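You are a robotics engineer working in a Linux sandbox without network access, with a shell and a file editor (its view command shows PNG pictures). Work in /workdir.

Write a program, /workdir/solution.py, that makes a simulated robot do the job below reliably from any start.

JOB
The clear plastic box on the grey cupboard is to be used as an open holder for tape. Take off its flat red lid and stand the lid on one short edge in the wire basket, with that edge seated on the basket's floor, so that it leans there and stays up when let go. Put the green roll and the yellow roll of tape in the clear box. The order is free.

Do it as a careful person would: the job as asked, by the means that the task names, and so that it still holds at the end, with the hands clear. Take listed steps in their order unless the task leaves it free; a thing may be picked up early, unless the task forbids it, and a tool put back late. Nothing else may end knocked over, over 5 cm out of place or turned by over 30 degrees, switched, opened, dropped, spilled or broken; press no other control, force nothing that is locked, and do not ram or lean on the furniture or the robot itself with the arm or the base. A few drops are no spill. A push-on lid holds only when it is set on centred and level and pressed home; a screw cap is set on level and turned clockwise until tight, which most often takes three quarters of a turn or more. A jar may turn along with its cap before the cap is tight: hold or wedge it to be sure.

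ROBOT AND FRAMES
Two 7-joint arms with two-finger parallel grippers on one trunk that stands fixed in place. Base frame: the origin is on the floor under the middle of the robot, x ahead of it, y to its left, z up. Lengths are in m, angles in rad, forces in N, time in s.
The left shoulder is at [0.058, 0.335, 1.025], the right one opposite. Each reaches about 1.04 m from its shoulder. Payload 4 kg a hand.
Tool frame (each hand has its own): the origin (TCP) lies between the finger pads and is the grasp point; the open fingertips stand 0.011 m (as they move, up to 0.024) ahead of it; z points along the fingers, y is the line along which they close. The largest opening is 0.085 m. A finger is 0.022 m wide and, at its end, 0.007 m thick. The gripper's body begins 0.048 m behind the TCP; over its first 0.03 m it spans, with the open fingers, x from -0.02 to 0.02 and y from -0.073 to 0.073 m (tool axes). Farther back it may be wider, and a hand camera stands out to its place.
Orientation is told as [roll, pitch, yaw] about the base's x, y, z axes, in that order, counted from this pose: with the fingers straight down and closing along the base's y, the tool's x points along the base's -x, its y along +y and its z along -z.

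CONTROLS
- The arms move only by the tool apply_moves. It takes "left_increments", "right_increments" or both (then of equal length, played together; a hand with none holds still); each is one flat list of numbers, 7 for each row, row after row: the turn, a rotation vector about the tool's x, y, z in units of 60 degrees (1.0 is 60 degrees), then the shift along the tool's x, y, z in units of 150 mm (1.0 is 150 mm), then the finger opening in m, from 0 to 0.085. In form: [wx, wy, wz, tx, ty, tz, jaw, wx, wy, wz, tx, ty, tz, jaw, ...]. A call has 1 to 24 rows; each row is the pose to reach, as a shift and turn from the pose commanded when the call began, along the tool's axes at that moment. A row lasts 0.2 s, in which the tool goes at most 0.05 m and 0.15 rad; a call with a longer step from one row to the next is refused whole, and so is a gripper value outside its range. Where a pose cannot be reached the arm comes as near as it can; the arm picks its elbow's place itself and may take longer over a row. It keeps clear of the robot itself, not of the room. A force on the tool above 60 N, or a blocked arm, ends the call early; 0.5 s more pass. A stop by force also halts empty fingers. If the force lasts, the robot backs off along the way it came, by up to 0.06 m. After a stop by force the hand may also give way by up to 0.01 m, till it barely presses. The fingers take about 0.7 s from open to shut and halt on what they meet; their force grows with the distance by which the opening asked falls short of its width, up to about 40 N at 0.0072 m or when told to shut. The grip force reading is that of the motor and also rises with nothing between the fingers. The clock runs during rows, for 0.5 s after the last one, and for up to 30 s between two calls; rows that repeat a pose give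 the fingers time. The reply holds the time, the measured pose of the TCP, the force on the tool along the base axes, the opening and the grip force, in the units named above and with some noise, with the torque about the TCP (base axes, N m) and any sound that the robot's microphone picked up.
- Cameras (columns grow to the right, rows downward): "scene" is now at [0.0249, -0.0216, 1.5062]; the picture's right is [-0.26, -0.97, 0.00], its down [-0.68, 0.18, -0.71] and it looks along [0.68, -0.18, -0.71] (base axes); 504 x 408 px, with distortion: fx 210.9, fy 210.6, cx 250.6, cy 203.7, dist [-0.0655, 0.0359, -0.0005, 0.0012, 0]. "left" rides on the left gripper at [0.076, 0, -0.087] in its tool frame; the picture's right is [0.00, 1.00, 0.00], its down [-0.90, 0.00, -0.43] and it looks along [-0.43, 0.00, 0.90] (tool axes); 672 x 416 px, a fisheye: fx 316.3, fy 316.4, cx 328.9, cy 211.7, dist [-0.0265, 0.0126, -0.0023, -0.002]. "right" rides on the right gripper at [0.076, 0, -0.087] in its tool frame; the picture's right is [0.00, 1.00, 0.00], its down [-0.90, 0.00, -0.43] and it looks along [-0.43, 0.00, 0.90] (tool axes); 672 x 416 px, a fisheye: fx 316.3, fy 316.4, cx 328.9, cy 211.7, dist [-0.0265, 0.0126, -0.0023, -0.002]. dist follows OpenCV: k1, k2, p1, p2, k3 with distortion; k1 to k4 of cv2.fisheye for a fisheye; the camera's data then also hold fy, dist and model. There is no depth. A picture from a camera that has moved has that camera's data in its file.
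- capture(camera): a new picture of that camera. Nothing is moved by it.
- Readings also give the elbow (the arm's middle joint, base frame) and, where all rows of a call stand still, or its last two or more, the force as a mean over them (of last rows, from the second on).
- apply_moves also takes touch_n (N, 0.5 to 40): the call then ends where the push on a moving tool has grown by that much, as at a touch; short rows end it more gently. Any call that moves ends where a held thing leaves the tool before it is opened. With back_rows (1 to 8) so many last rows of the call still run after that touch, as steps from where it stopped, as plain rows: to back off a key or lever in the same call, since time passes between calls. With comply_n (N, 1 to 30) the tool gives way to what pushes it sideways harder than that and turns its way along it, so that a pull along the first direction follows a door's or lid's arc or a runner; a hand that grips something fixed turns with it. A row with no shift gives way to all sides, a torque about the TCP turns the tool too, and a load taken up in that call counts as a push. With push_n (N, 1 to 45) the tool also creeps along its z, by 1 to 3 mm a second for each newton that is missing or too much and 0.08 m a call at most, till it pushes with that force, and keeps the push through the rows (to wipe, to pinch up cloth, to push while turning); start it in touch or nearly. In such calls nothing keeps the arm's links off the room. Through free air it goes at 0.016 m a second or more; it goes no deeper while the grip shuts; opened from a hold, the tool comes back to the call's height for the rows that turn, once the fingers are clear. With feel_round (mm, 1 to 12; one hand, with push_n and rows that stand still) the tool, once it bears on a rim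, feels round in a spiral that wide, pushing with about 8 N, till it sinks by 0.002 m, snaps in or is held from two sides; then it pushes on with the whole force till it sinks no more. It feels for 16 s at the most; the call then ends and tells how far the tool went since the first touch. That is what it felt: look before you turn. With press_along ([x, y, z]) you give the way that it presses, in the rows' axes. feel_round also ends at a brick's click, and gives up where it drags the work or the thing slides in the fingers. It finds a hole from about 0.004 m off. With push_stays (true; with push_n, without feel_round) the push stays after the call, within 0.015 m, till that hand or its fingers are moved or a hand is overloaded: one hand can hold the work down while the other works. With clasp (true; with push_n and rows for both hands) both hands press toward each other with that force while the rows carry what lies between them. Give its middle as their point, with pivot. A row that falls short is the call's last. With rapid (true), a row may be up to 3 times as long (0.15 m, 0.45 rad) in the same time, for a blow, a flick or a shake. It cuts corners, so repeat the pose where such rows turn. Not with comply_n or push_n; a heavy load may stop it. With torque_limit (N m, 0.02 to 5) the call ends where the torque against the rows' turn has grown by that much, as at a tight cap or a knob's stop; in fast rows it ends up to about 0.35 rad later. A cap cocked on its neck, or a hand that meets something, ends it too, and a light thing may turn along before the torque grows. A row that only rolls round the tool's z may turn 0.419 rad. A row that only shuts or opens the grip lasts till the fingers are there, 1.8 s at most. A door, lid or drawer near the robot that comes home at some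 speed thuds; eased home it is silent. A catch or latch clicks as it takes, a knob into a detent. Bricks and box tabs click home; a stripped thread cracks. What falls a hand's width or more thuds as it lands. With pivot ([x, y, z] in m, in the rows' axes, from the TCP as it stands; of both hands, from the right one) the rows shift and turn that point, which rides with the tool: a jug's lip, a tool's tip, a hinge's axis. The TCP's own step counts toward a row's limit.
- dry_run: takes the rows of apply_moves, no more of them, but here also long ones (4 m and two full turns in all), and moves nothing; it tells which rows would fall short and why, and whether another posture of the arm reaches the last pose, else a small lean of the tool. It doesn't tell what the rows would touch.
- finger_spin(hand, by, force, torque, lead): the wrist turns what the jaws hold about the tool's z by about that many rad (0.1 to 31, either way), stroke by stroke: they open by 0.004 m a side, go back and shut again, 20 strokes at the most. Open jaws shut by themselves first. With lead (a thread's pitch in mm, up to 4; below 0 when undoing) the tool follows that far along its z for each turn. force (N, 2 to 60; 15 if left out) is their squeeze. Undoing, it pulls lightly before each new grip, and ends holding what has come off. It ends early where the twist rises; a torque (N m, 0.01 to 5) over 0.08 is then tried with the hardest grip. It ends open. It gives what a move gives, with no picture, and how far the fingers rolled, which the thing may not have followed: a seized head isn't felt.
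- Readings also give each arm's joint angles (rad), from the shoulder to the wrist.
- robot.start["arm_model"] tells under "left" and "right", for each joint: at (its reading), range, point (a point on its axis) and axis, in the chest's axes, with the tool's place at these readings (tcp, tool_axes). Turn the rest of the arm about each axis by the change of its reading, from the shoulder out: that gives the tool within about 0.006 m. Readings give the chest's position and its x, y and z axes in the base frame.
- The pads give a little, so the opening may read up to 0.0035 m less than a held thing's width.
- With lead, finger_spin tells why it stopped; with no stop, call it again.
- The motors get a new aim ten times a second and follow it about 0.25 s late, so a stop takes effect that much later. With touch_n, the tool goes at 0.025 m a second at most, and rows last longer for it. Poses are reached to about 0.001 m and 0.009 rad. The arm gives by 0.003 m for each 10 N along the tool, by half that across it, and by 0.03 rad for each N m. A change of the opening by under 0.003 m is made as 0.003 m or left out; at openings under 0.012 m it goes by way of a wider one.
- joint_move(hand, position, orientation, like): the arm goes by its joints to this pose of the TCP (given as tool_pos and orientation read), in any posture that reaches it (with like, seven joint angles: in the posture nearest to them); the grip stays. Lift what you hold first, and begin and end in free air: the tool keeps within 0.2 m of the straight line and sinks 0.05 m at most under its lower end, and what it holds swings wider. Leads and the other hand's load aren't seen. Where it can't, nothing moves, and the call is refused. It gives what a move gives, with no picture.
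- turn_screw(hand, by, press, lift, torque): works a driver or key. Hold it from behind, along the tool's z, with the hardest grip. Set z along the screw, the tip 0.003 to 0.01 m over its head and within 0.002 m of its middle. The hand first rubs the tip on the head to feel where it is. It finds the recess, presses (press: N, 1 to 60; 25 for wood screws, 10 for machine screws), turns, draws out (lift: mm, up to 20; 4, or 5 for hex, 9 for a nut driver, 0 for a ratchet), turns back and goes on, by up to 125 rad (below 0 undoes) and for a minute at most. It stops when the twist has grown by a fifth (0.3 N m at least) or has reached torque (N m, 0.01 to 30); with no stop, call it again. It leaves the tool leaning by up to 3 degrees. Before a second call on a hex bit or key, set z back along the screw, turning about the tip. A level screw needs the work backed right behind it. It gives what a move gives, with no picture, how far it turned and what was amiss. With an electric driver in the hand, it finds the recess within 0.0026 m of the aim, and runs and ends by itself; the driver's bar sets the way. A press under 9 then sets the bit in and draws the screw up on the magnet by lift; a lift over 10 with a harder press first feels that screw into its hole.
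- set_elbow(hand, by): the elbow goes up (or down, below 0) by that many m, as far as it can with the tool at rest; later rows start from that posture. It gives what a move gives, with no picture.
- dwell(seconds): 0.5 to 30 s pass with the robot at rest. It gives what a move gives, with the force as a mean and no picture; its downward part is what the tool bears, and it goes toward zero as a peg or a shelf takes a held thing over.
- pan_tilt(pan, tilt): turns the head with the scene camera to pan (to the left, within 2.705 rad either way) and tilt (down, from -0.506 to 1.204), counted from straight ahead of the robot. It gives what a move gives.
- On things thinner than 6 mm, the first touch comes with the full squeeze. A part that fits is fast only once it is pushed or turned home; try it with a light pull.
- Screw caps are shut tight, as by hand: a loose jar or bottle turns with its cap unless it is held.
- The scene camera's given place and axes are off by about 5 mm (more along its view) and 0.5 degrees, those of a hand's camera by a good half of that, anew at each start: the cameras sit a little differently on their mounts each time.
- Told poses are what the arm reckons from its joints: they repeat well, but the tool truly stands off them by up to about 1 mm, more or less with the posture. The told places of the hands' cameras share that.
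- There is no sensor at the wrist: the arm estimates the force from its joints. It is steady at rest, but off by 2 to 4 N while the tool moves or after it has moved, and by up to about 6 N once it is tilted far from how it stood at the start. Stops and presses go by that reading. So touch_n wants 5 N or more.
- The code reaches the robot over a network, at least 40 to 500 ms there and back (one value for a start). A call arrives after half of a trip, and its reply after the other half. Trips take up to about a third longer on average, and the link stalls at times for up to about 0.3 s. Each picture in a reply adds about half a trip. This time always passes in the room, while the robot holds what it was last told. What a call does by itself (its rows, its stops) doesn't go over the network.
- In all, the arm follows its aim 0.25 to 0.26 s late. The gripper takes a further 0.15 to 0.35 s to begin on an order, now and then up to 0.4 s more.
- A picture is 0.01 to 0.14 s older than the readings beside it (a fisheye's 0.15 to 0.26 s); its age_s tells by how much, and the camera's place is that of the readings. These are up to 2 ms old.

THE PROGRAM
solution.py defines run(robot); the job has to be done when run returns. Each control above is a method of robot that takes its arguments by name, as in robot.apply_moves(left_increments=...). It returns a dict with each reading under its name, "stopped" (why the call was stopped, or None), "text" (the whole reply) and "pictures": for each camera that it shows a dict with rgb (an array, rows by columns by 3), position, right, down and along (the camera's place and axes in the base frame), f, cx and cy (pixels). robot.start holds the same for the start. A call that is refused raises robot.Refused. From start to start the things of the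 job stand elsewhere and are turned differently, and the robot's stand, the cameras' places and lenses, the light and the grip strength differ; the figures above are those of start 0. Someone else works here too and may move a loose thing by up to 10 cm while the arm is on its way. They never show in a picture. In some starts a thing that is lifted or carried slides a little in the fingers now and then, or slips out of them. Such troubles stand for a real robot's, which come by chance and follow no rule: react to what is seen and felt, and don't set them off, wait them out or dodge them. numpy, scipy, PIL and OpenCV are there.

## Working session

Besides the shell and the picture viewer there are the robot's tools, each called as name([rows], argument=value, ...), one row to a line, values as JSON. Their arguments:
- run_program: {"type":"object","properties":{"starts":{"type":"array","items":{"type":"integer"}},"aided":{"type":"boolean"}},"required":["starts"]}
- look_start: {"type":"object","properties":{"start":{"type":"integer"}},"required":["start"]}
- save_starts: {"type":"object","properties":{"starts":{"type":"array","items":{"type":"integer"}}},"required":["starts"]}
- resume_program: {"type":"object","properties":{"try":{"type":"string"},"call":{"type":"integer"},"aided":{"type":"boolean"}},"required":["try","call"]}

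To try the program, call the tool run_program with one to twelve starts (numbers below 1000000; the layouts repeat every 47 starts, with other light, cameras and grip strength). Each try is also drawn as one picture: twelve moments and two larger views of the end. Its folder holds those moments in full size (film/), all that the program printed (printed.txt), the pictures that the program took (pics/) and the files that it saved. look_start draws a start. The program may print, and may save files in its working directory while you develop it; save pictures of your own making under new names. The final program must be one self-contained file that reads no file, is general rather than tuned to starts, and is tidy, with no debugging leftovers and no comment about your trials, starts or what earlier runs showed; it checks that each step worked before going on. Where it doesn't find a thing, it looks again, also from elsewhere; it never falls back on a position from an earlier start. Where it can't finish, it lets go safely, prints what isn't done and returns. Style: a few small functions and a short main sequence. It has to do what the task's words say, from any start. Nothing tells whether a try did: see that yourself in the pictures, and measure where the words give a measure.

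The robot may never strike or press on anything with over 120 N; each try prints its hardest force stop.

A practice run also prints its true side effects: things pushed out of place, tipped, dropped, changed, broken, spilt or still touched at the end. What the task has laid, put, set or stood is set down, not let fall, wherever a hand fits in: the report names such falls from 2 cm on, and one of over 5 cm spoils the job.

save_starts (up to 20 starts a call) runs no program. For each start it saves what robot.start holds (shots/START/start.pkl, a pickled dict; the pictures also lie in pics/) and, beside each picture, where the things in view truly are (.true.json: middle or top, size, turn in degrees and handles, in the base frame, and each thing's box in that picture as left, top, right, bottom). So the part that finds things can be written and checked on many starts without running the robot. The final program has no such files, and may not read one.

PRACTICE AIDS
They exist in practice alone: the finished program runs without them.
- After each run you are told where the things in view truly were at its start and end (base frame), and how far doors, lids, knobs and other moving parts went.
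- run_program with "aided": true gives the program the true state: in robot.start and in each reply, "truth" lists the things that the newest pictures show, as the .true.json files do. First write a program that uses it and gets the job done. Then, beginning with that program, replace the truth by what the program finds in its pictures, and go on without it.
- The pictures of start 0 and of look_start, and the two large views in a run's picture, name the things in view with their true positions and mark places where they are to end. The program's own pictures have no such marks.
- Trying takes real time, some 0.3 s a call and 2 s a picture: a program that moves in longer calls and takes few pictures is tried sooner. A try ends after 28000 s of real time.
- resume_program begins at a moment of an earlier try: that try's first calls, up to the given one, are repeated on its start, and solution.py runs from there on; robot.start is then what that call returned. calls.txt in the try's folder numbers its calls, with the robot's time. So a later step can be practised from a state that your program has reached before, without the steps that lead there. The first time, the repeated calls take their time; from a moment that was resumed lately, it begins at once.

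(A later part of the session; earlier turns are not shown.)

run_program(starts=[111,95,102,103,105,109,112,115,121,126], aided=true)

```text
start 111: the program ran to its end; ended at 693 s after 308 calls; force stops 0; side effects: none; picture: runs/052_start111/film.png
truly, at the start (base frame, m): store box middle [0.752, -0.121, 0.83], turned 39.0 degrees; lid middle [0.752, -0.121, 0.859], turned 39.0 degrees; wire basket middle [0.98, -0.152, 0.83], turned -149.0 degrees; insulating tape middle [0.879, 0.001, 0.809], turned 139.0 degrees; insulating tape middle [0.599, -0.156, 0.809], turned -177.0 degrees
truly, at the end (base frame, m): store box middle [0.751, -0.121, 0.83], turned 39.0 degrees; lid middle [0.947, -0.157, 0.9], turned -72.0 degrees; wire basket middle [0.974, -0.148, 0.83], turned -148.0 degrees; insulating tape middle [0.781, -0.099, 0.813], turned 118.0 degrees; insulating tape middle [0.722, -0.147, 0.813], turned 80.0 degrees; buffed ring middle [0.759, 0.049, 0.801], turned 149.0 degrees; buffed ring middle [0.792, 0.061, 0.801], turned 49.0 degrees; buffed ring middle [0.811, 0.092, 0.801], turned -51.0 degrees; cleaner timer dial middle [0.934, 0.147, 0.862], turned to 0.0 degrees (shut 0.0, open 150.0); cleaner lid middle [1.023, 0.1, 0.926], turned to -0.0 degrees (shut 0.0, open 105.0); cleaner start key middle [0.997, 0.184, 0.856], slid to -0.0 (shut 0.0, open 0.002); ultrasonic cleaner middle [1.018, 0.107, 0.861], turned -141.0 degrees
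truly, parts that move: cleaner timer dial turns from 0 (shut) to 150 (open) degrees: 0 at the start, 0 to 0 on the way, 0 at the end; cleaner lid turns from 0 (shut) to 105 (open) degrees: -0 at the start, -0 to -0 on the way, -0 at the end; cleaner start key slides from 0 (shut) to 2 (open) mm: -0 at the start, -0 to -0 on the way, -0 at the end; right low cupboard door turns from 0 (shut) to 108 (open) degrees: 0 at the start, 0 to 0 on the way, 0 at the end; top drawer slides from 0 (shut) to 315 (open) mm: 0 at the start, 0 to 0 on the way, 0 at the end
Trouble: the left hand did not get there: stopped in row 4 (left hand): the held thing left the tool; the commanded pose is now the measured one
Trouble: the lid is not between the fingers
Trouble: the fingers missed the green roll
The job is done.

start 95: the program ran to its end; ended at 614 s after 284 calls; force stops 0; side effects: none; picture: runs/052_start95/film.png
truly, at the start (base frame, m): store box middle [0.623, 0.523, 0.83], turned 90.0 degrees; lid middle [0.623, 0.523, 0.859], turned 90.0 degrees; wire basket middle [0.757, 0.665, 0.83], turned -176.0 degrees; insulating tape middle [0.438, 0.591, 0.809], turned -157.0 degrees; insulating tape middle [0.583, 0.378, 0.809], turned -53.0 degrees; buffed ring middle [0.496, 0.635, 0.801], turned -160.0 degrees; buffed ring middle [0.507, 0.668, 0.801], turned 100.0 degrees; buffed ring middle [0.495, 0.703, 0.801], turned 0.0 degrees; cleaner timer dial middle [0.53, 0.833, 0.862], turned to 0.0 degrees (shut 0.0, open 150.0); cleaner lid middle [0.621, 0.873, 0.926], turned to -0.0 degrees (shut 0.0, open 105.0); cleaner start key middle [0.54, 0.905, 0.856], slid to -0.0 (shut 0.0, open 0.002); ultrasonic cleaner middle [0.613, 0.873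, 0.861], turned -90.0 degrees
truly, at the end (base frame, m): store box middle [0.613, 0.513, 0.83], turned 70.0 degrees; lid middle [0.731, 0.654, 0.901], turned 94.0 degrees; wire basket middle [0.758, 0.665, 0.83], turned -178.0 degrees; insulating tape middle [0.628, 0.549, 0.813], turned -133.0 degrees; insulating tape middle [0.601, 0.482, 0.813], turned -177.0 degrees; buffed ring middle [0.496, 0.635, 0.801], turned -160.0 degrees; buffed ring middle [0.507, 0.668, 0.801], turned 100.0 degrees; buffed ring middle [0.495, 0.703, 0.801], turned 0.0 degrees; cleaner timer dial middle [0.53, 0.833, 0.862], turned to 0.0 degrees (shut 0.0, open 150.0); cleaner lid middle [0.621, 0.873, 0.926], turned to -0.0 degrees (shut 0.0, open 105.0); ultrasonic cleaner middle [0.613, 0.873, 0.861], turned -90.0 degrees
truly, parts that move: cleaner timer dial turns from 0 (shut) to 150 (open) degrees: 0 at the start, 0 to 0 on the way, 0 at the end; cleaner lid turns from 0 (shut) to 105 (open) degrees: -0 at the start, -0 to -0 on the way, -0 at the end; cleaner start key slides from 0 (shut) to 2 (open) mm: -0 at the start, -0 to -0 on the way, -0 at the end; right low cupboard door turns from 0 (shut) to 108 (open) degrees: 0 at the start, 0 to 0 on the way, 0 at the end
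The job is done.

start 102: the program ran to its end; ended at 380 s after 211 calls; force stops 0; side effects: none; picture: runs/052_start102/film.png
truly, at the start (base frame, m): store box middle [0.838, 0.06, 0.83], turned 50.0 degrees; lid middle [0.838, 0.06, 0.859], turned 50.0 degrees; wire basket middle [0.973, 0.013, 0.83], turned 5.0 degrees; insulating tape middle [0.746, 0.166, 0.809], turned 110.0 degrees; insulating tape middle [0.813, -0.119, 0.809], turned 161.0 degrees
truly, at the end (base frame, m): store box middle [0.819, 0.038, 0.83], turned 50.0 degrees; lid middle [0.943, 0.019, 0.901], turned 92.0 degrees; wire basket middle [0.973, 0.013, 0.83], turned 6.0 degrees; insulating tape middle [0.84, 0.06, 0.813], turned 98.0 degrees; insulating tape middle [0.841, 0.064, 0.832], turned 137.0 degrees; buffed ring middle [0.812, 0.228, 0.801], turned 160.0 degrees; buffed ring middle [0.842, 0.246, 0.801], turned 60.0 degrees; buffed ring middle [0.855, 0.281, 0.801], turned -40.0 degrees; cleaner timer dial middle [0.965, 0.359, 0.862], turned to 0.0 degrees (shut 0.0, open 150.0); cleaner lid middle [1.061, 0.331, 0.926], turned to -0.0 degrees (shut 0.0, open 105.0); ultrasonic cleaner middle [1.054, 0.336, 0.861], turned -130.0 degrees; cleaner start key middle [1.019, 0.407, 0.856], slid to -0.0 (shut 0.0, open 0.002)
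truly, parts that move: cleaner timer dial turns from 0 (shut) to 150 (open) degrees: 0 at the start, 0 to 0 on the way, 0 at the end; cleaner lid turns from 0 (shut) to 105 (open) degrees: -0 at the start, -0 to -0 on the way, -0 at the end; cleaner start key slides from 0 (shut) to 2 (open) mm: -0 at the start, -0 to -0 on the way, -0 at the end; right low cupboard door turns from 0 (shut) to 108 (open) degrees: 0 at the start, 0 to 0 on the way, 0 at the end
The job is done.

start 103: the program ran to its end; ended at 609 s after 299 calls; force stops 0; side effects: none; picture: runs/052_start103/film.png
truly, at the start (base frame, m): store box middle [0.756, 0.041, 0.83], turned 50.0 degrees; lid middle [0.756, 0.041, 0.859], turned 50.0 degrees; wire basket middle [0.828, 0.177, 0.83], turned -130.0 degrees; insulating tape middle [0.868, 0.01, 0.809], turned -45.0 degrees; insulating tape middle [0.443, -0.041, 0.809], turned 170.0 degrees
truly, at the end (base frame, m): store box middle [0.758, 0.042, 0.83], turned 48.0 degrees; lid middle [0.854, 0.191, 0.901], turned 135.0 degrees; wire basket middle [0.829, 0.175, 0.83], turned -130.0 degrees; insulating tape middle [0.781, 0.068, 0.813], turned -38.0 degrees; insulating tape middle [0.737, 0.014, 0.813], turned -52.0 degrees; buffed ring middle [0.732, 0.209, 0.801], turned 160.0 degrees; buffed ring middle [0.762, 0.227, 0.801], turned 60.0 degrees; buffed ring middle [0.775, 0.262, 0.801], turned -40.0 degrees; cleaner timer dial middle [0.885, 0.338, 0.862], turned to 0.0 degrees (shut 0.0, open 150.0); cleaner lid middle [0.981, 0.309, 0.926], turned to -0.0 degrees (shut 0.0, open 105.0); cleaner start key middle [0.94, 0.386, 0.856], slid to -0.0 (shut 0.0, open 0.002); ultrasonic cleaner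 middle [0.975, 0.315, 0.861], turned -130.0 degrees
truly, parts that move: cleaner timer dial turns from 0 (shut) to 150 (open) degrees: 0 at the start, 0 to 0 on the way, 0 at the end; cleaner lid turns from 0 (shut) to 105 (open) degrees: -0 at the start, -0 to -0 on the way, -0 at the end; cleaner start key slides from 0 (shut) to 2 (open) mm: -0 at the start, -0 to -0 on the way, -0 at the end; right low cupboard door turns from 0 (shut) to 108 (open) degrees: 0 at the start, 0 to 0 on the way, 0 at the end; top drawer slides from 0 (shut) to 315 (open) mm: 0 at the start, 0 to 0 on the way, 0 at the end
Trouble: the fingers missed the green roll
Trouble: the left hand did not get there: stopped in row 1 (left hand): the held thing left the tool; the commanded pose is now the measured one
The job is done.

start 105: the program ran to its end; ended at 668 s after 296 calls; force stops 0; side effects: none; picture: runs/052_start105/film.png
truly, at the start (base frame, m): store box middle [0.806, -0.094, 0.83], turned 42.0 degrees; lid middle [0.806, -0.094, 0.859], turned 42.0 degrees; wire basket middle [0.896, 0.031, 0.83], turned -138.0 degrees; insulating tape middle [0.772, 0.129, 0.809], turned -172.0 degrees; insulating tape middle [0.678, -0.194, 0.809], turned -137.0 degrees
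truly, at the end (base frame, m): store box middle [0.807, -0.095, 0.83], turned 41.0 degrees; lid middle [0.866, 0.022, 0.901], turned -51.0 degrees; wire basket middle [0.894, 0.035, 0.83], turned -138.0 degrees; insulating tape middle [0.837, -0.071, 0.813], turned 131.0 degrees; insulating tape middle [0.779, -0.121, 0.813], turned 121.0 degrees; buffed ring middle [0.804, 0.076, 0.801], turned 152.0 degrees; buffed ring middle [0.837, 0.089, 0.801], turned 52.0 degrees; buffed ring middle [0.854, 0.122, 0.801], turned -48.0 degrees; cleaner timer dial middle [0.974, 0.183, 0.862], turned to 0.0 degrees (shut 0.0, open 150.0); cleaner lid middle [1.065, 0.142, 0.926], turned to -0.0 degrees (shut 0.0, open 105.0); cleaner start key middle [1.034, 0.224, 0.856], slid to -0.0 (shut 0.0, open 0.002); ultrasonic cleaner middle [1.059, 0.148, 0.861], turned -138.0 degrees
truly, parts that move: cleaner timer dial turns from 0 (shut) to 150 (open) degrees: 0 at the start, 0 to 0 on the way, 0 at the end; cleaner lid turns from 0 (shut) to 105 (open) degrees: -0 at the start, -0 to -0 on the way, -0 at the end; cleaner start key slides from 0 (shut) to 2 (open) mm: -0 at the start, -0 to -0 on the way, -0 at the end; right low cupboard door turns from 0 (shut) to 108 (open) degrees: 0 at the start, 0 to 0 on the way, 0 at the end; top drawer slides from 0 (shut) to 315 (open) mm: 0 at the start, 0 to 0 on the way, 0 at the end
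Trouble: the fingers missed the yellow roll
Trouble: the right hand did not get there: stopped in row 5 (right hand): the held thing left the tool; the commanded pose is now the measured one
The job is done.

start 109: the program ran to its end; ended at 416 s after 210 calls; force stops 0; side effects: none; picture: runs/052_start109/film.png
truly, at the start (base frame, m): store box middle [0.798, 0.026, 0.83], turned 46.0 degrees; lid middle [0.798, 0.026, 0.859], turned 46.0 degrees; wire basket middle [0.871, 0.351, 0.83], turned -111.0 degrees; insulating tape middle [0.615, -0.087, 0.809], turned -133.0 degrees; insulating tape middle [0.705, 0.12, 0.809], turned -60.0 degrees
truly, at the end (base frame, m): store box middle [0.793, 0.025, 0.83], turned 46.0 degrees; lid middle [0.868, 0.379, 0.901], turned -13.0 degrees; wire basket middle [0.868, 0.35, 0.83], turned -111.0 degrees; insulating tape middle [0.82, 0.054, 0.813], turned -121.0 degrees; insulating tape middle [0.766, -0.002, 0.813], turned -118.0 degrees; buffed ring middle [0.784, 0.195, 0.801], turned 156.0 degrees; buffed ring middle [0.815, 0.211, 0.801], turned 56.0 degrees; buffed ring middle [0.83, 0.245, 0.801], turned -44.0 degrees; cleaner timer dial middle [0.945, 0.315, 0.862], turned to 0.0 degrees (shut 0.0, open 150.0); cleaner lid middle [1.039, 0.28, 0.926], turned to -0.0 degrees (shut 0.0, open 105.0); ultrasonic cleaner middle [1.032, 0.286, 0.861], turned -134.0 degrees
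truly, parts that move: cleaner timer dial turns from 0 (shut) to 150 (open) degrees: 0 at the start, 0 to 0 on the way, 0 at the end; cleaner lid turns from 0 (shut) to 105 (open) degrees: -0 at the start, -0 to -0 on the way, -0 at the end; cleaner start key slides from 0 (shut) to 2 (open) mm: -0 at the start, -0 to -0 on the way, -0 at the end; right low cupboard door turns from 0 (shut) to 108 (open) degrees: 0 at the start, 0 to 0 on the way, 0 at the end; top drawer slides from 0 (shut) to 315 (open) mm: 0 at the start, 0 to 0 on the way, 0 at the end
The job is done.

start 112: the program ran to its end; ended at 527 s after 264 calls; force stops 0; side effects: none; picture: runs/052_start112/film.png
truly, at the start (base frame, m): store box middle [0.813, 0.024, 0.83], turned 50.0 degrees; lid middle [0.813, 0.024, 0.859], turned 50.0 degrees; wire basket middle [0.93, -0.053, 0.83], turned -146.0 degrees; insulating tape middle [0.559, 0.006, 0.809], turned -45.0 degrees; insulating tape middle [0.78, -0.156, 0.809], turned -16.0 degrees
truly, at the end (base frame, m): store box middle [0.786, -0.002, 0.83], turned 50.0 degrees; lid middle [0.904, -0.058, 0.901], turned 115.0 degrees; wire basket middle [0.931, -0.05, 0.83], turned -145.0 degrees; insulating tape middle [0.811, 0.025, 0.813], turned -99.0 degrees; insulating tape middle [0.764, -0.03, 0.813], turned -103.0 degrees; buffed ring middle [0.789, 0.192, 0.801], turned 160.0 degrees; buffed ring middle [0.819, 0.209, 0.801], turned 60.0 degrees; buffed ring middle [0.832, 0.244, 0.801], turned -40.0 degrees; cleaner timer dial middle [0.943, 0.32, 0.862], turned to 0.0 degrees (shut 0.0, open 150.0); cleaner lid middle [1.039, 0.291, 0.926], turned to -0.0 degrees (shut 0.0, open 105.0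); cleaner start key middle [0.998, 0.368, 0.856], slid to -0.0 (shut 0.0, open 0.002); ultrasonic cleaner middle [1.032, 0.297, 0.861], turned -130.0 degrees
truly, parts that move: cleaner timer dial turns from 0 (shut) to 150 (open) degrees: 0 at the start, 0 to 0 on the way, 0 at the end; cleaner lid turns from 0 (shut) to 105 (open) degrees: -0 at the start, -0 to -0 on the way, -0 at the end; cleaner start key slides from 0 (shut) to 2 (open) mm: -0 at the start, -0 to -0 on the way, -0 at the end; top drawer slides from 0 (shut) to 315 (open) mm: 0 at the start, 0 to 0 on the way, 0 at the end; right low cupboard door turns from 0 (shut) to 108 (open) degrees: 0 at the start, 0 to 0 on the way, 0 at the end
The job is done.

start 115: the program ran to its end; ended at 350 s after 193 calls; force stops 0; side effects: none; picture: runs/052_start115/film.png
truly, at the start (base frame, m): store box middle [0.801, -0.045, 0.83], turned 43.0 degrees; lid middle [0.801, -0.045, 0.859], turned 43.0 degrees; wire basket middle [0.996, -0.079, 0.83], turned -109.0 degrees; insulating tape middle [0.877, 0.069, 0.809], turned -44.0 degrees; insulating tape middle [0.571, -0.006, 0.809], turned -121.0 degrees
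truly, at the end (base frame, m): store box middle [0.798, -0.044, 0.83], turned 43.0 degrees; lid middle [0.969, -0.099, 0.901], turned -21.0 degrees; wire basket middle [0.987, -0.074, 0.83], turned -109.0 degrees; insulating tape middle [0.827, -0.02, 0.813], turned -67.0 degrees; insulating tape middle [0.775, -0.069, 0.813], turned 139.0 degrees; buffed ring middle [0.796, 0.125, 0.801], turned 153.0 degrees; buffed ring middle [0.828, 0.139, 0.801], turned 53.0 degrees; buffed ring middle [0.845, 0.172, 0.801], turned -47.0 degrees; cleaner timer dial middle [0.964, 0.234, 0.862], turned to 0.0 degrees (shut 0.0, open 150.0); cleaner lid middle [1.056, 0.194, 0.926], turned to -0.0 degrees (shut 0.0, open 105.0); ultrasonic cleaner middle [1.05, 0.2, 0.861], turned -137.0 degrees; cleaner start key middle [1.024, 0.275, 0.856], slid to -0.0 (shut 0.0, open 0.002)
truly, parts that move: cleaner timer dial turns from 0 (shut) to 150 (open) degrees: 0 at the start, 0 to 0 on the way, 0 at the end; cleaner lid turns from 0 (shut) to 105 (open) degrees: -0 at the start, -0 to -0 on the way, -0 at the end; cleaner start key slides from 0 (shut) to 2 (open) mm: -0 at the start, -0 to -0 on the way, -0 at the end; right low cupboard door turns from 0 (shut) to 108 (open) degrees: 0 at the start, 0 to 0 on the way, 0 at the end
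The job is done.

start 121: the program ran to its end; ended at 567 s after 269 calls; force stops 0; side effects: none; picture: runs/052_start121/film.png
truly, at the start (base frame, m): store box middle [0.789, 0.114, 0.83], turned 51.0 degrees; lid middle [0.789, 0.114, 0.859], turned 51.0 degrees; wire basket middle [0.701, 0.223, 0.83], turned 119.0 degrees; insulating tape middle [0.77, 0.393, 0.809], turned -53.0 degrees; insulating tape middle [0.686, -0.07, 0.809], turned 34.0 degrees
truly, at the end (base frame, m): store box middle [0.829, 0.122, 0.83], turned 71.0 degrees; lid middle [0.704, 0.196, 0.9], turned 17.0 degrees; wire basket middle [0.699, 0.224, 0.83], turned 119.0 degrees; insulating tape middle [0.841, 0.159, 0.813], turned -67.0 degrees; insulating tape middle [0.814, 0.087, 0.813], turned -38.0 degrees; buffed ring middle [0.76, 0.281, 0.801], turned 161.0 degrees; buffed ring middle [0.79, 0.3, 0.801], turned 61.0 degrees; buffed ring middle [0.801, 0.335, 0.801], turned -39.0 degrees; cleaner timer dial middle [0.91, 0.414, 0.862], turned to 0.0 degrees (shut 0.0, open 150.0); cleaner lid middle [1.007, 0.388, 0.926], turned to -0.0 degrees (shut 0.0, open 105.0); ultrasonic cleaner middle [1.0, 0.393, 0.861], turned -129.0 degrees; cleaner start key middle [0.963, 0.464, 0.856], slid to -0.0 (shut 0.0, open 0.002)
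truly, parts that move: cleaner lid turns from 0 (shut) to 105 (open) degrees: -0 at the start, -0 to -0 on the way, -0 at the end; cleaner timer dial turns from 0 (shut) to 150 (open) degrees: 0 at the start, 0 to 0 on the way, 0 at the end; cleaner start key slides from 0 (shut) to 2 (open) mm: -0 at the start, -0 to -0 on the way, -0 at the end; top drawer slides from 0 (shut) to 315 (open) mm: 0 at the start, 0 to 0 on the way, 0 at the end; right low cupboard door turns from 0 (shut) to 108 (open) degrees: 0 at the start, 0 to 0 on the way, 0 at the end; left low cupboard door turns from 0 (shut) to 108 (open) degrees: 0 at the start, 0 to 0 on the way, 0 at the end
Trouble: the right hand did not get there: stopped in row 9 (right hand): the held thing left the tool; the commanded pose is now the measured one
Trouble: the left hand did not get there: stopped in row 7 (left hand): the held thing left the tool; the commanded pose is now the measured one
Trouble: the lid is not between the fingers
The job is done.

start 126: the program ran to its end; ended at 372 s after 200 calls; force stops 0; side effects: none; picture: runs/052_start126/film.png
truly, at the start (base frame, m): store box middle [0.831, 0.002, 0.83], turned 44.0 degrees; lid middle [0.831, 0.002, 0.859], turned 44.0 degrees; wire basket middle [1.014, 0.034, 0.83], turned 137.0 degrees; insulating tape middle [0.891, 0.126, 0.809], turned 127.0 degrees; insulating tape middle [0.556, -0.081, 0.809], turned 160.0 degrees
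truly, at the end (base frame, m): store box middle [0.802, -0.025, 0.83], turned 40.0 degrees; lid middle [0.985, 0.047, 0.901], turned -128.0 degrees; wire basket middle [1.013, 0.035, 0.83], turned 137.0 degrees; insulating tape middle [0.832, -0.003, 0.813], turned 115.0 degrees; insulating tape middle [0.776, -0.045, 0.813], turned 57.0 degrees; buffed ring middle [0.822, 0.172, 0.801], turned 154.0 degrees; buffed ring middle [0.854, 0.186, 0.801], turned 54.0 degrees; buffed ring middle [0.87, 0.22, 0.801], turned -46.0 degrees; cleaner timer dial middle [0.988, 0.285, 0.862], turned to 0.0 degrees (shut 0.0, open 150.0); cleaner lid middle [1.081, 0.247, 0.926], turned to -0.0 degrees (shut 0.0, open 105.0); ultrasonic cleaner middle [1.075, 0.253, 0.861], turned -136.0 degrees; cleaner start key middle [1.047, 0.327, 0.856], slid to -0.0 (shut 0.0, open 0.002)
truly, parts that move: cleaner lid turns from 0 (shut) to 105 (open) degrees: -0 at the start, -0 to -0 on the way, -0 at the end; cleaner timer dial turns from 0 (shut) to 150 (open) degrees: 0 at the start, 0 to 0 on the way, 0 at the end; cleaner start key slides from 0 (shut) to 2 (open) mm: -0 at the start, -0 to -0 on the way, -0 at the end; right low cupboard door turns from 0 (shut) to 108 (open) degrees: 0 at the start, 0 to 0 on the way, 0 at the end; top drawer slides from 0 (shut) to 315 (open) mm: 0 at the start, 0 to 0 on the way, 0 at the end
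The job is done.
```

```bash
cd /workdir && wc -l src/* && python dev/sum.py 052
```

```text
   97 src/a_base.py
  231 src/b_vision.py
  161 src/c_arm.py
  189 src/d_robot.py
  177 src/e_look.py
  122 src/f_rolls.py
  420 src/g_lid.py
   87 src/h_main.py
 1484 total
052_start95 y/l b0 shove box left touch6.0 PEEL(0,T,-0N,0.017) g1/1 g2/1 g4/2 elbow153 g1/2 g2/2 g0/1 s[37,-12,19,-121,7,-10] o[35,-11,19,-121,7,-11] g/l b1 y/l elbow67 b3 STOP@267:store_roll>move_roll>lower_roll:the force on the tool change
052_start102 touch6.1 PEEL(0,T,-0N,0.017) g1/1 g1/0 g2/1 g0/0 g1/0 g1/0 s[38,-14,18,-121,8,-11] o[38,-14,18,-121,8,-11] g/l b4 y/r b3
052_start103 touch6.9 PEEL(0,T,1N,0.017) g0/1 g1/0 elbow58 g1/0 g2/2 g0/1 g0/0 g0/0 s[37,-13,19,-121,7,-10] o[36,-13,19,-121,7,-11] g/l !!the fingers missed the green roll g/l b2 y/l STOP@245:move_roll>carry>move:the held thing left the tool !!the left hand did not get there: stopped in row 1 (left hand): the held thing le y/l b2
052_start105 y/r !!the fingers missed the yellow roll y/r b0 touch5.7 PEEL(0,T,-2N,0.017) g2/1 g3/3 elbow95 g3/2 g0/0 g0/0 s[38,-14,19,-121,8,-11] o[36,-12,19,-122,7,-11] g/r b3 y/r STOP@242:move_roll>carry>move:the held thing left the tool !!the right hand did not get there: stopped in row 5 (right hand): the held thing  y/r b4
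052_start109 touch8.1 PEEL(0,T,-2N,0.017) g1/1 g2/1 g2/1 g2/0 g1/0 g0/0 s[38,-14,19,-121,8,-11] o[37,-14,19,-121,9,-11] g/l b4 y/l b1
052_start111 y/l b0 touch6.7 PEEL(0,T,-0N,0.017) g1/1 STOP@91:hand_over>carry>move:the held thing left the tool !!the left hand did not get there: stopped in row 4 (left hand): the held thing le !!the lid is not between the fingers pick right [-0.01  -0.048 -0.03 ] [0. 0. 1.] g2/1 g1/1 elbow94 g12/8 g1/0 g5/4 s[42,-6,17,-121,7,-7] o[41,-6,17,-121,7,-7] g/r !!the fingers missed the green roll g/l b2 y/r b5
052_start112 y/r b0 touch6.0 PEEL(0,T,0N,0.017) g2/1 g2/0 elbow63 g1/1 elbow121 g2/1 g1/1 g1/0 g1/0 s[37,-15,19,-121,8,-11] o[38,-14,19,-121,9,-10] g/r b3 y/r b2
052_start115 touch8.2 PEEL(0,T,-3N,0.017) g1/1 g2/1 elbow57 g1/1 g0/0 g1/1 s[38,-13,19,-122,8,-11] o[37,-13,18,-122,7,-11] g/l b3 y/r b2
052_start121 y/r STOP@27:move_roll>carry>move:the held thing left the tool heard@27: 'thud', 'sto !!the right hand did not get there: stopped in row 9 (right hand): the held thing  touch8.1 PEEL(0,T,-1N,0.017) STOP@72:open_box>take_off_lid>box_tipped:the held thing left the tool g1/0 STOP@85:hand_over>carry>move:the held thing left the tool heard@85: 'thud', 'sto !!the left hand did not get there: stopped in row 7 (left hand): the held thing le !!the lid is not between the fingers pick left [0.01  0.055 0.005] [ 0.   -0.85 -0.53] g4/3 g1/1 elbow43 g1/2 g1/0 g0/1 s[39,-15,19,-121,8,-11] o[38,-14,19,-121,9,-10] g/l b5 y/l b6
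052_start126 touch7.7 PEEL(0,T,-0N,0.017) g1/2 g2/2 g2/2 g1/1 g2/0 s[37,-15,18,-121,8,-12] o[39,-16,18,-121,8,-11] g/l b5 y/r b1
```

```bash
cd /workdir && cat src/a_base* src/b_vision*
```

```text
"""Takes the lid off the clear box, stands it in the wire basket and puts both rolls of tape in the box.

Poses are 4x4 matrices in the base frame; lengths are in m and angles in degrees unless named otherwise.
"""
from contextlib import contextmanager, suppress
from functools import partial
from itertools import product

import cv2
import numpy as np
from numpy.linalg import inv, norm
from scipy.ndimage import gaussian_filter, map_coordinates, uniform_filter, uniform_filter1d
from scipy.optimize import least_squares, minimize
from scipy.spatial import ConvexHull
from scipy.spatial.transform import Rotation

TOP = 0.80  # height of the cupboard's top
HANDS = ("left", "right")
OTHER = {"left": "right", "right": "left"}
ROLLS = ("green", "yellow")
OPEN = 0.085
NO_BALLS = np.zeros((0, 4))


class Failed(Exception):
    """A step did not work."""


def require(condition, trouble):
    if not condition:
        raise Failed(trouble)


def cheapest(plans, lack):
    """The plan with the least cost, without that cost, which is its first item."""
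    best = min(plans, key=lambda plan: plan[0], default=None)
    require(best is not None, lack)
    return best[1:]


# ---------------------------------------------------------------- poses

def pose(place=(0, 0, 0), axes=np.eye(3)):
    matrix = np.eye(4)
    matrix[:3, :3], matrix[:3, 3] = axes, place
    return matrix


def shift(x=0.0, y=0.0, z=0.0):
    return pose((x, y, z))


def turn(axes, *angles):
    """Successive turns about the named axes of the moving frame."""
    return pose(axes=Rotation.from_euler(axes.upper(), angles if axes[1:] else angles[0], degrees=True).as_matrix())


def nudge(step):
    """Six numbers, a shift and a rotation vector in rad, as a pose."""
    return pose(step[:3], Rotation.from_rotvec(step[3:]).as_matrix())


def difference(start, end):
    """The six numbers that lead from one pose to another, in the axes of the first."""
    step = inv(start) @ end
    return np.concatenate([step[..., :3, 3], Rotation.from_matrix(step[..., :3, :3]).as_rotvec()], axis=-1)


def near(first, second, distance, angle=180):
    step = difference(first, second)
    return norm(step[:3]) <= distance and np.degrees(norm(step[3:])) <= angle


def apply(matrix, points):
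    return np.asarray(points) @ matrix[:3, :3].T + matrix[:3, 3]


def heading(vector):
    return np.degrees(np.arctan2(vector[1], vector[0]))


def flat(place, yaw=0.0):
    """A level pose on the cupboard's top."""
    return shift(place[0], place[1], TOP) @ turn("z", yaw)


def aim(yaw, pitch, roll=0.0):
    """Tool axes with the fingers along that heading, pitched down, and the camera on top for no roll."""
    return turn("zyz", yaw, 90 + pitch, 180 + roll)


HALF_TURN = turn("z", 180)
HALVES = (np.eye(4), HALF_TURN)
FLIP = turn("x", 180)
BACK = shift(z=-0.06)


# ---------------------------------------------------------------- pictures

def rounded(half_x, half_y, radius, z):
    angle = np.radians(np.concatenate([np.linspace(a + 0.01, a + 89.99, 8) for a in (0, 90, 180, 270)]))
    ring = np.column_stack([np.cos(angle), np.sin(angle)])
    return np.column_stack([np.sign(ring) * [half_x - radius, half_y - radius] + radius * ring, np.full(32, z)])


# The lid's frame: origin in the middle of its top face, x along its length, z out of that face.
LID = [np.vstack([rounded(0.085 - bevel, 0.049 - bevel, 0.03 - bevel, z)
                  for bevel, z in ((0.0044, 0), (0.0013, -0.0013), (0, -0.0047), (0, -0.017))])]
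LID += [np.array(list(product((end * 0.083, end * 0.085), (-0.0245, 0.0245), (-0.006, -0.0265)))) for end in (-1, 1)]
LID_ON_BOX = shift(z=0.068)
ROLL = [np.vstack([rounded(0.031, 0.031, 0.031, 0), rounded(0.031, 0.031, 0.031, 0.019)])]
COLOURS = {"red": (lambda r, g, b: r - np.maximum(g, b) - np.maximum(g - b, 0), 0.1),
           "green": (lambda r, g, b: g - np.maximum(r, b), 0.11),
           "yellow": (lambda r, g, b: np.minimum(r, g) - b, 0.17)}


class Picture:
    """A picture with its camera (x to the right, y down, z along the view) and balls around what blocks its view."""

    def __init__(self, data, screens=NO_BALLS):
        self.screens = screens
        rgb = cv2.GaussianBlur(np.asarray(data["rgb"], np.float32), (0, 0), 0.6)
        cast = np.median(rgb[np.ptp(rgb, axis=2) < 0.3 * rgb.max(axis=2) - 8], axis=0)
        self.rgb = rgb * (cast.mean() / cast)
        self.grey = np.log(self.rgb.mean(axis=2) + 10)
        self.pose = pose(data["position"], np.column_stack([data["right"], data["down"], data["along"]]))
        self.focal, self.centre = np.array([data["f"], data["fy"]]), np.array([data["cx"], data["cy"]])
        self.dist, self.fisheye = np.array(data["dist"], float), data["model"] == "fisheye"

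    def bend(self, angle):
        """Distance from the picture's centre, in focal lengths, of a ray at that angle to the view."""
        if self.fisheye:
            return angle * np.polyval([*self.dist[::-1], 1], angle ** 2)
        radius = np.tan(np.minimum(angle, 1.2))
        return radius * np.polyval([*self.dist[[4, 1, 0]], 1], radius ** 2)

    def pixels(self, points):
        local = apply(inv(self.pose), points)
        radius = norm(local[..., :2], axis=-1, keepdims=True) + 1e-9
        angle = np.minimum(np.arctan2(radius, local[..., 2:]), 1.5)
        return local[..., :2] / radius * self.bend(angle) * self.focal + self.centre

    def rays(self, pixels):
        offset = (np.asarray(pixels, float) - self.centre) / self.focal
        radius, table = norm(offset, axis=-1, keepdims=True) + 1e-9, np.linspace(0, 1.3, 400)
        angle = np.interp(radius, self.bend(table), table)
        return np.concatenate([offset / radius * np.sin(angle), np.cos(angle)], axis=-1) @ self.pose[:3, :3].T

    def on_level(self, pixels, z):
        rays, eye = self.rays(pixels), self.pose[:3, 3]
        return eye + rays * (z - eye[2]) / np.minimum(rays[..., 2:], -1e-3)

    def sample(self, image, points):
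        pixels = self.pixels(points)
        return map_coordinates(image, [pixels[..., 1], pixels[..., 0]], order=1, mode="nearest")

    def mask(self, colour):
        measure, level = COLOURS[colour]
        return measure(*self.rgb.transpose(2, 0, 1)) > level * (self.rgb.sum(axis=2) + 30)

    def outlines(self, colour):
        """The outer borders, in pixels, of the patches of that colour, taken where it is half as strong."""
        mask, strength = self.mask(colour).astype(np.float32), COLOURS[colour][0](*self.rgb.transpose(2, 0, 1))
        near = np.ones((7, 7))
        excess = strength - (cv2.dilate(strength, near) + cv2.erode(strength, near)) / 2
        excess += 300 * (cv2.erode(mask, near[2:, 2:]) + cv2.dilate(mask, near[2:, 2:]) - 1)
        inside = (cv2.resize(excess, None, fx=3, fy=3) > 0).astype(np.uint8)
        borders = cv2.findContours(inside, cv2.RETR_EXTERNAL, cv2.CHAIN_APPROX_NONE)[0]
        return [convex((border[::4, 0] - 1) / 3) for border in borders if cv2.contourArea(border) > 300]

    def uncovered(self, pixels):
        """The pixels that are neither at the picture's edge nor at something that blocks the view."""
        to, rays = self.screens[:, :3] - self.pose[:3, 3], self.rays(pixels)
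        covered = (norm(np.cross(rays[:, None], to), axis=2) < self.screens[:, 3] + 0.005) & (rays @ to.T > 0.05)
        return pixels[~covered.any(axis=1) & inside(((0, 0), self.grey.shape[::-1]), pixels, -3)]


def area(outline):
    return ConvexHull(outline).volume


def convex(outline):
    """An outline without the notches that glare or things in front of it cut."""
    sides = ConvexHull(outline).equations
    return outline[(outline @ sides[:, :2].T + sides[:, 2]).max(axis=1) > -2.5]


def pad_edges():
    """Points on the edges of the open finger pads (tool frame), and a small step to the brighter side of each."""
    edges = [((10.2, 44, -23), (10.2, 44, 8), (0, 0.5, 0)), ((-11.4, 42.6, -22), (-11.4, 42.6, 7), (-1, 0, 0)),
             ((-8, 42.6, 11.3), (8, 42.6, 11.3), (0, 0, 1)), ((10.2, 45, -25.8), (10.2, 49, -25.8), (0, 0, 0.6)),
             ((10.2, 49.4, -23), (10.2, 49.4, -3), (0, -0.5, 0))]
    lines = [(np.linspace(a, b, 8) * side, np.tile(step, (8, 1)) * side)
             for a, b, step in edges for side in ([1, 1, 1], [1, -1, 1])]
    return [np.vstack(part) / 1000 for part in zip(*lines)]


def mount_error(picture, tool):
    """How a hand's camera truly sits, from where it shows the open fingers: a correction in its own axes."""
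    points, steps = pad_edges()
    sides = apply(inv(picture.pose) @ tool, np.array([points + steps, points - steps]))
    spread = np.array([0.002, 0.002, 0.004, 0.002, 0.002, 0.005])

    def cost(errors, grey):
        seen = np.array([apply(picture.pose @ inv(nudge(error * spread)), sides) for error in errors])
        bright, dark = picture.sample(grey, seen).transpose(1, 0, 2)
        return 0.1 * (np.array(errors) ** 2).sum(axis=1) - np.tanh(3 * (bright - dark)).sum(axis=1)

    grid = np.array([[*place, 0, 0, 0] for place in product(np.arange(-3.6, 3.7, 0.45), repeat=3)])
    best = grid[cost(grid, gaussian_filter(picture.grey, 1.2)).argmin()]
    best = minimize(lambda error: cost([error], picture.grey)[0], best, method="Nelder-Mead",
                    options={"initial_simplex": best + 0.3 * np.eye(7, 6)}).x
    return nudge(best * spread)


def fit_outline(views, parts, guess, spread):
    """Moves a body of convex parts onto its outlines in (picture, pixels) views.

    spread tells how far each of its six coordinates may be off. Returns the pose and the share of the outline
    that fits it.
    """
    planes = []
    for picture, pixels in views:
        eye, to = picture.pose[:3, 3], guess[:3, 3] - picture.pose[:3, 3]
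        facing = inv(pose(eye) @ aim(heading(to), -np.degrees(np.arcsin(to[2] / norm(to)))))
        rays = picture.rays(picture.uncovered(pixels)) @ facing[:3, :3].T
        if len(rays) > 0.3 * len(pixels):
            planes.append((facing, rays[:, :2] / np.maximum(rays[:, 2:], 0.05), 1 / picture.focal[0] + 3e-4 / norm(to)))
    if not planes:
        return guess, 0

    def gaps(step):
        found = []
        for facing, border, blur in planes:
            corners = [apply(facing @ guess @ nudge(step * spread), part) for part in parts]
            hulls = [ConvexHull(c[:, :2] / np.maximum(c[:, 2:], 0.01)).equations for c in corners]
            found.append(np.min([(border @ h[:, :2].T + h[:, 2]).max(axis=1) for h in hulls], axis=0) / blur + 0.3)
        return np.concatenate(found)

    step = np.zeros(6)
    for scale in (15, 4, 1.2):
        step = least_squares(lambda s: np.r_[scale * np.arctan(gaps(s) / scale), 2 * s], step, max_nfev=25,
                             x_scale="jac", ftol=1e-4).x
    return guess @ nudge(step * spread), np.mean(np.abs(gaps(step)) < 1.2)


def grid(frame, xs, ys):
    return apply(frame, np.stack([*np.meshgrid(xs, ys), np.zeros((len(ys), len(xs)))], axis=-1))


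def greyish(picture):
    """Where the picture is neither coloured nor black."""
    coloured = np.ptp(picture.rgb, axis=2) > 0.35 * picture.rgb.max(axis=2) + 5
    black = uniform_filter(picture.grey, 3) < np.median(picture.grey) - 0.9
    return cv2.dilate((coloured | black).astype(np.uint8), np.ones((5, 5))) == 0


def fit_rim(pictures, guess):
    """Finds the open box within 12 cm of a guess by its faintly brighter rim. Returns its pose and the match."""
    steps, edges = np.arange(-220, 221) / 1000, 0
    points = grid(guess @ shift(z=0.06), steps, steps)
    for picture in pictures:
        slope = np.array(np.gradient(gaussian_filter(picture.sample(picture.grey, points), 1)))
        slope *= picture.sample(1.0 * greyish(picture), points) / np.hypot(norm(slope, axis=0), 0.006)
        edges -= (np.gradient(slope[0], axis=0) + np.gradient(slope[1], axis=1)) / len(pictures)

    def match(yaw):
        rim = apply(turn("z", yaw), rounded(81, 45, 27, 0))[:, :2] + 100
        shape = cv2.fillConvexPoly(np.zeros((201, 201)), np.round(16 * rim).astype(int), 1 / 460, shift=4)
        score = cv2.filter2D(edges, -1, shape)[100:-100, 100:-100]
        row, column = np.unravel_index(score.argmax(), score.shape)
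        return score.max(), yaw, steps[100 + column], steps[100 + row]

    score, yaw, x, y = max(map(match, np.arange(-40, 41)))
    return guess @ shift(x, y) @ turn("z", yaw), score


def fine_pattern(picture):
    """1 where the picture shows fine grey detail, such as wires."""
    detail, grey = gaussian_filter(np.abs(picture.grey - gaussian_filter(picture.grey, 1.5)), 1.0), greyish(picture)
    return 1.0 * (grey & (detail > 0.004 + 1.8 * np.median(detail[grey])))


def basket_guess(picture, room):
    """The place on the cupboard that looks most like wire mesh."""
    points = grid(room @ shift(z=0.02), np.arange(-0.34, 0.42, 0.002), np.arange(-0.21, 0.24, 0.002))
    mesh = picture.sample(fine_pattern(picture), points) * ~inside(CLEANER, apply(inv(room), points), 0.02)
    mesh = gaussian_filter(uniform_filter(mesh, 35, mode="constant"), 5)
    return points[np.unravel_index(mesh.argmax(), mesh.shape)]


def fit_basket(picture, place, trust=0.0):
    """Finds the basket within 3 cm of a place by its rim, handle and mesh. Returns its pose and the match.

    Its wires look much alike; trust adds to the match of poses right at that place.
    """
    steps, pattern = np.arange(-100, 101) / 1000, fine_pattern(picture)
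    bonus = trust * np.exp(-(np.hypot(*np.meshgrid(steps, steps)) / 0.006) ** 2)

    def at(image, dx=0, dy=0):
        return image[70 + dy:131 + dy, 70 + dx:131 + dx]

    def wires(image, axis, length):
        ridge = image - (np.roll(image, 3, axis) + np.roll(image, -3, axis)) / 2
        return uniform_filter1d(np.clip(ridge, -0.15, 0.15), length, 1 - axis)

    def match(yaw):
        floor, rim, bar = (grid(flat(place, yaw) @ shift(z=z), steps, steps) for z in (0.006, 0.031, 0.0585))
        grey, mesh = picture.sample(picture.grey, rim), picture.sample(pattern, rim) * picture.sample(pattern, floor)
        sides, ends, handle = wires(grey, 0, 115), wires(grey, 1, 67), wires(picture.sample(picture.grey, bar), 1, 57)
        score = 1.5 * (at(sides, dy=35) + at(sides, dy=-35)) + at(ends, 59) + at(ends, -59) + at(handle)
        score += at(3 * uniform_filter(np.abs(ends), (5, 117)) + 1.5 * uniform_filter(mesh, (73, 121)) + bonus)
        row, column = np.unravel_index(score.argmax(), score.shape)
        return score.max(), yaw, steps[70 + column], steps[70 + row]

    rough = max(map(match, np.arange(0, 180, 3)))[1]
    score, yaw, x, y = max(map(match, rough + np.arange(-3, 3.1, 0.5)))
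    return flat(place, yaw) @ shift(x, y), score


def inside(block, points, margin=0.0):
    low, high = np.array(block)
    return ((points > low - margin) & (points < high + margin)).all(axis=-1)


CLEANER = ((0.27, -0.085, 0), (0.63, 0.105, 0.15))
```

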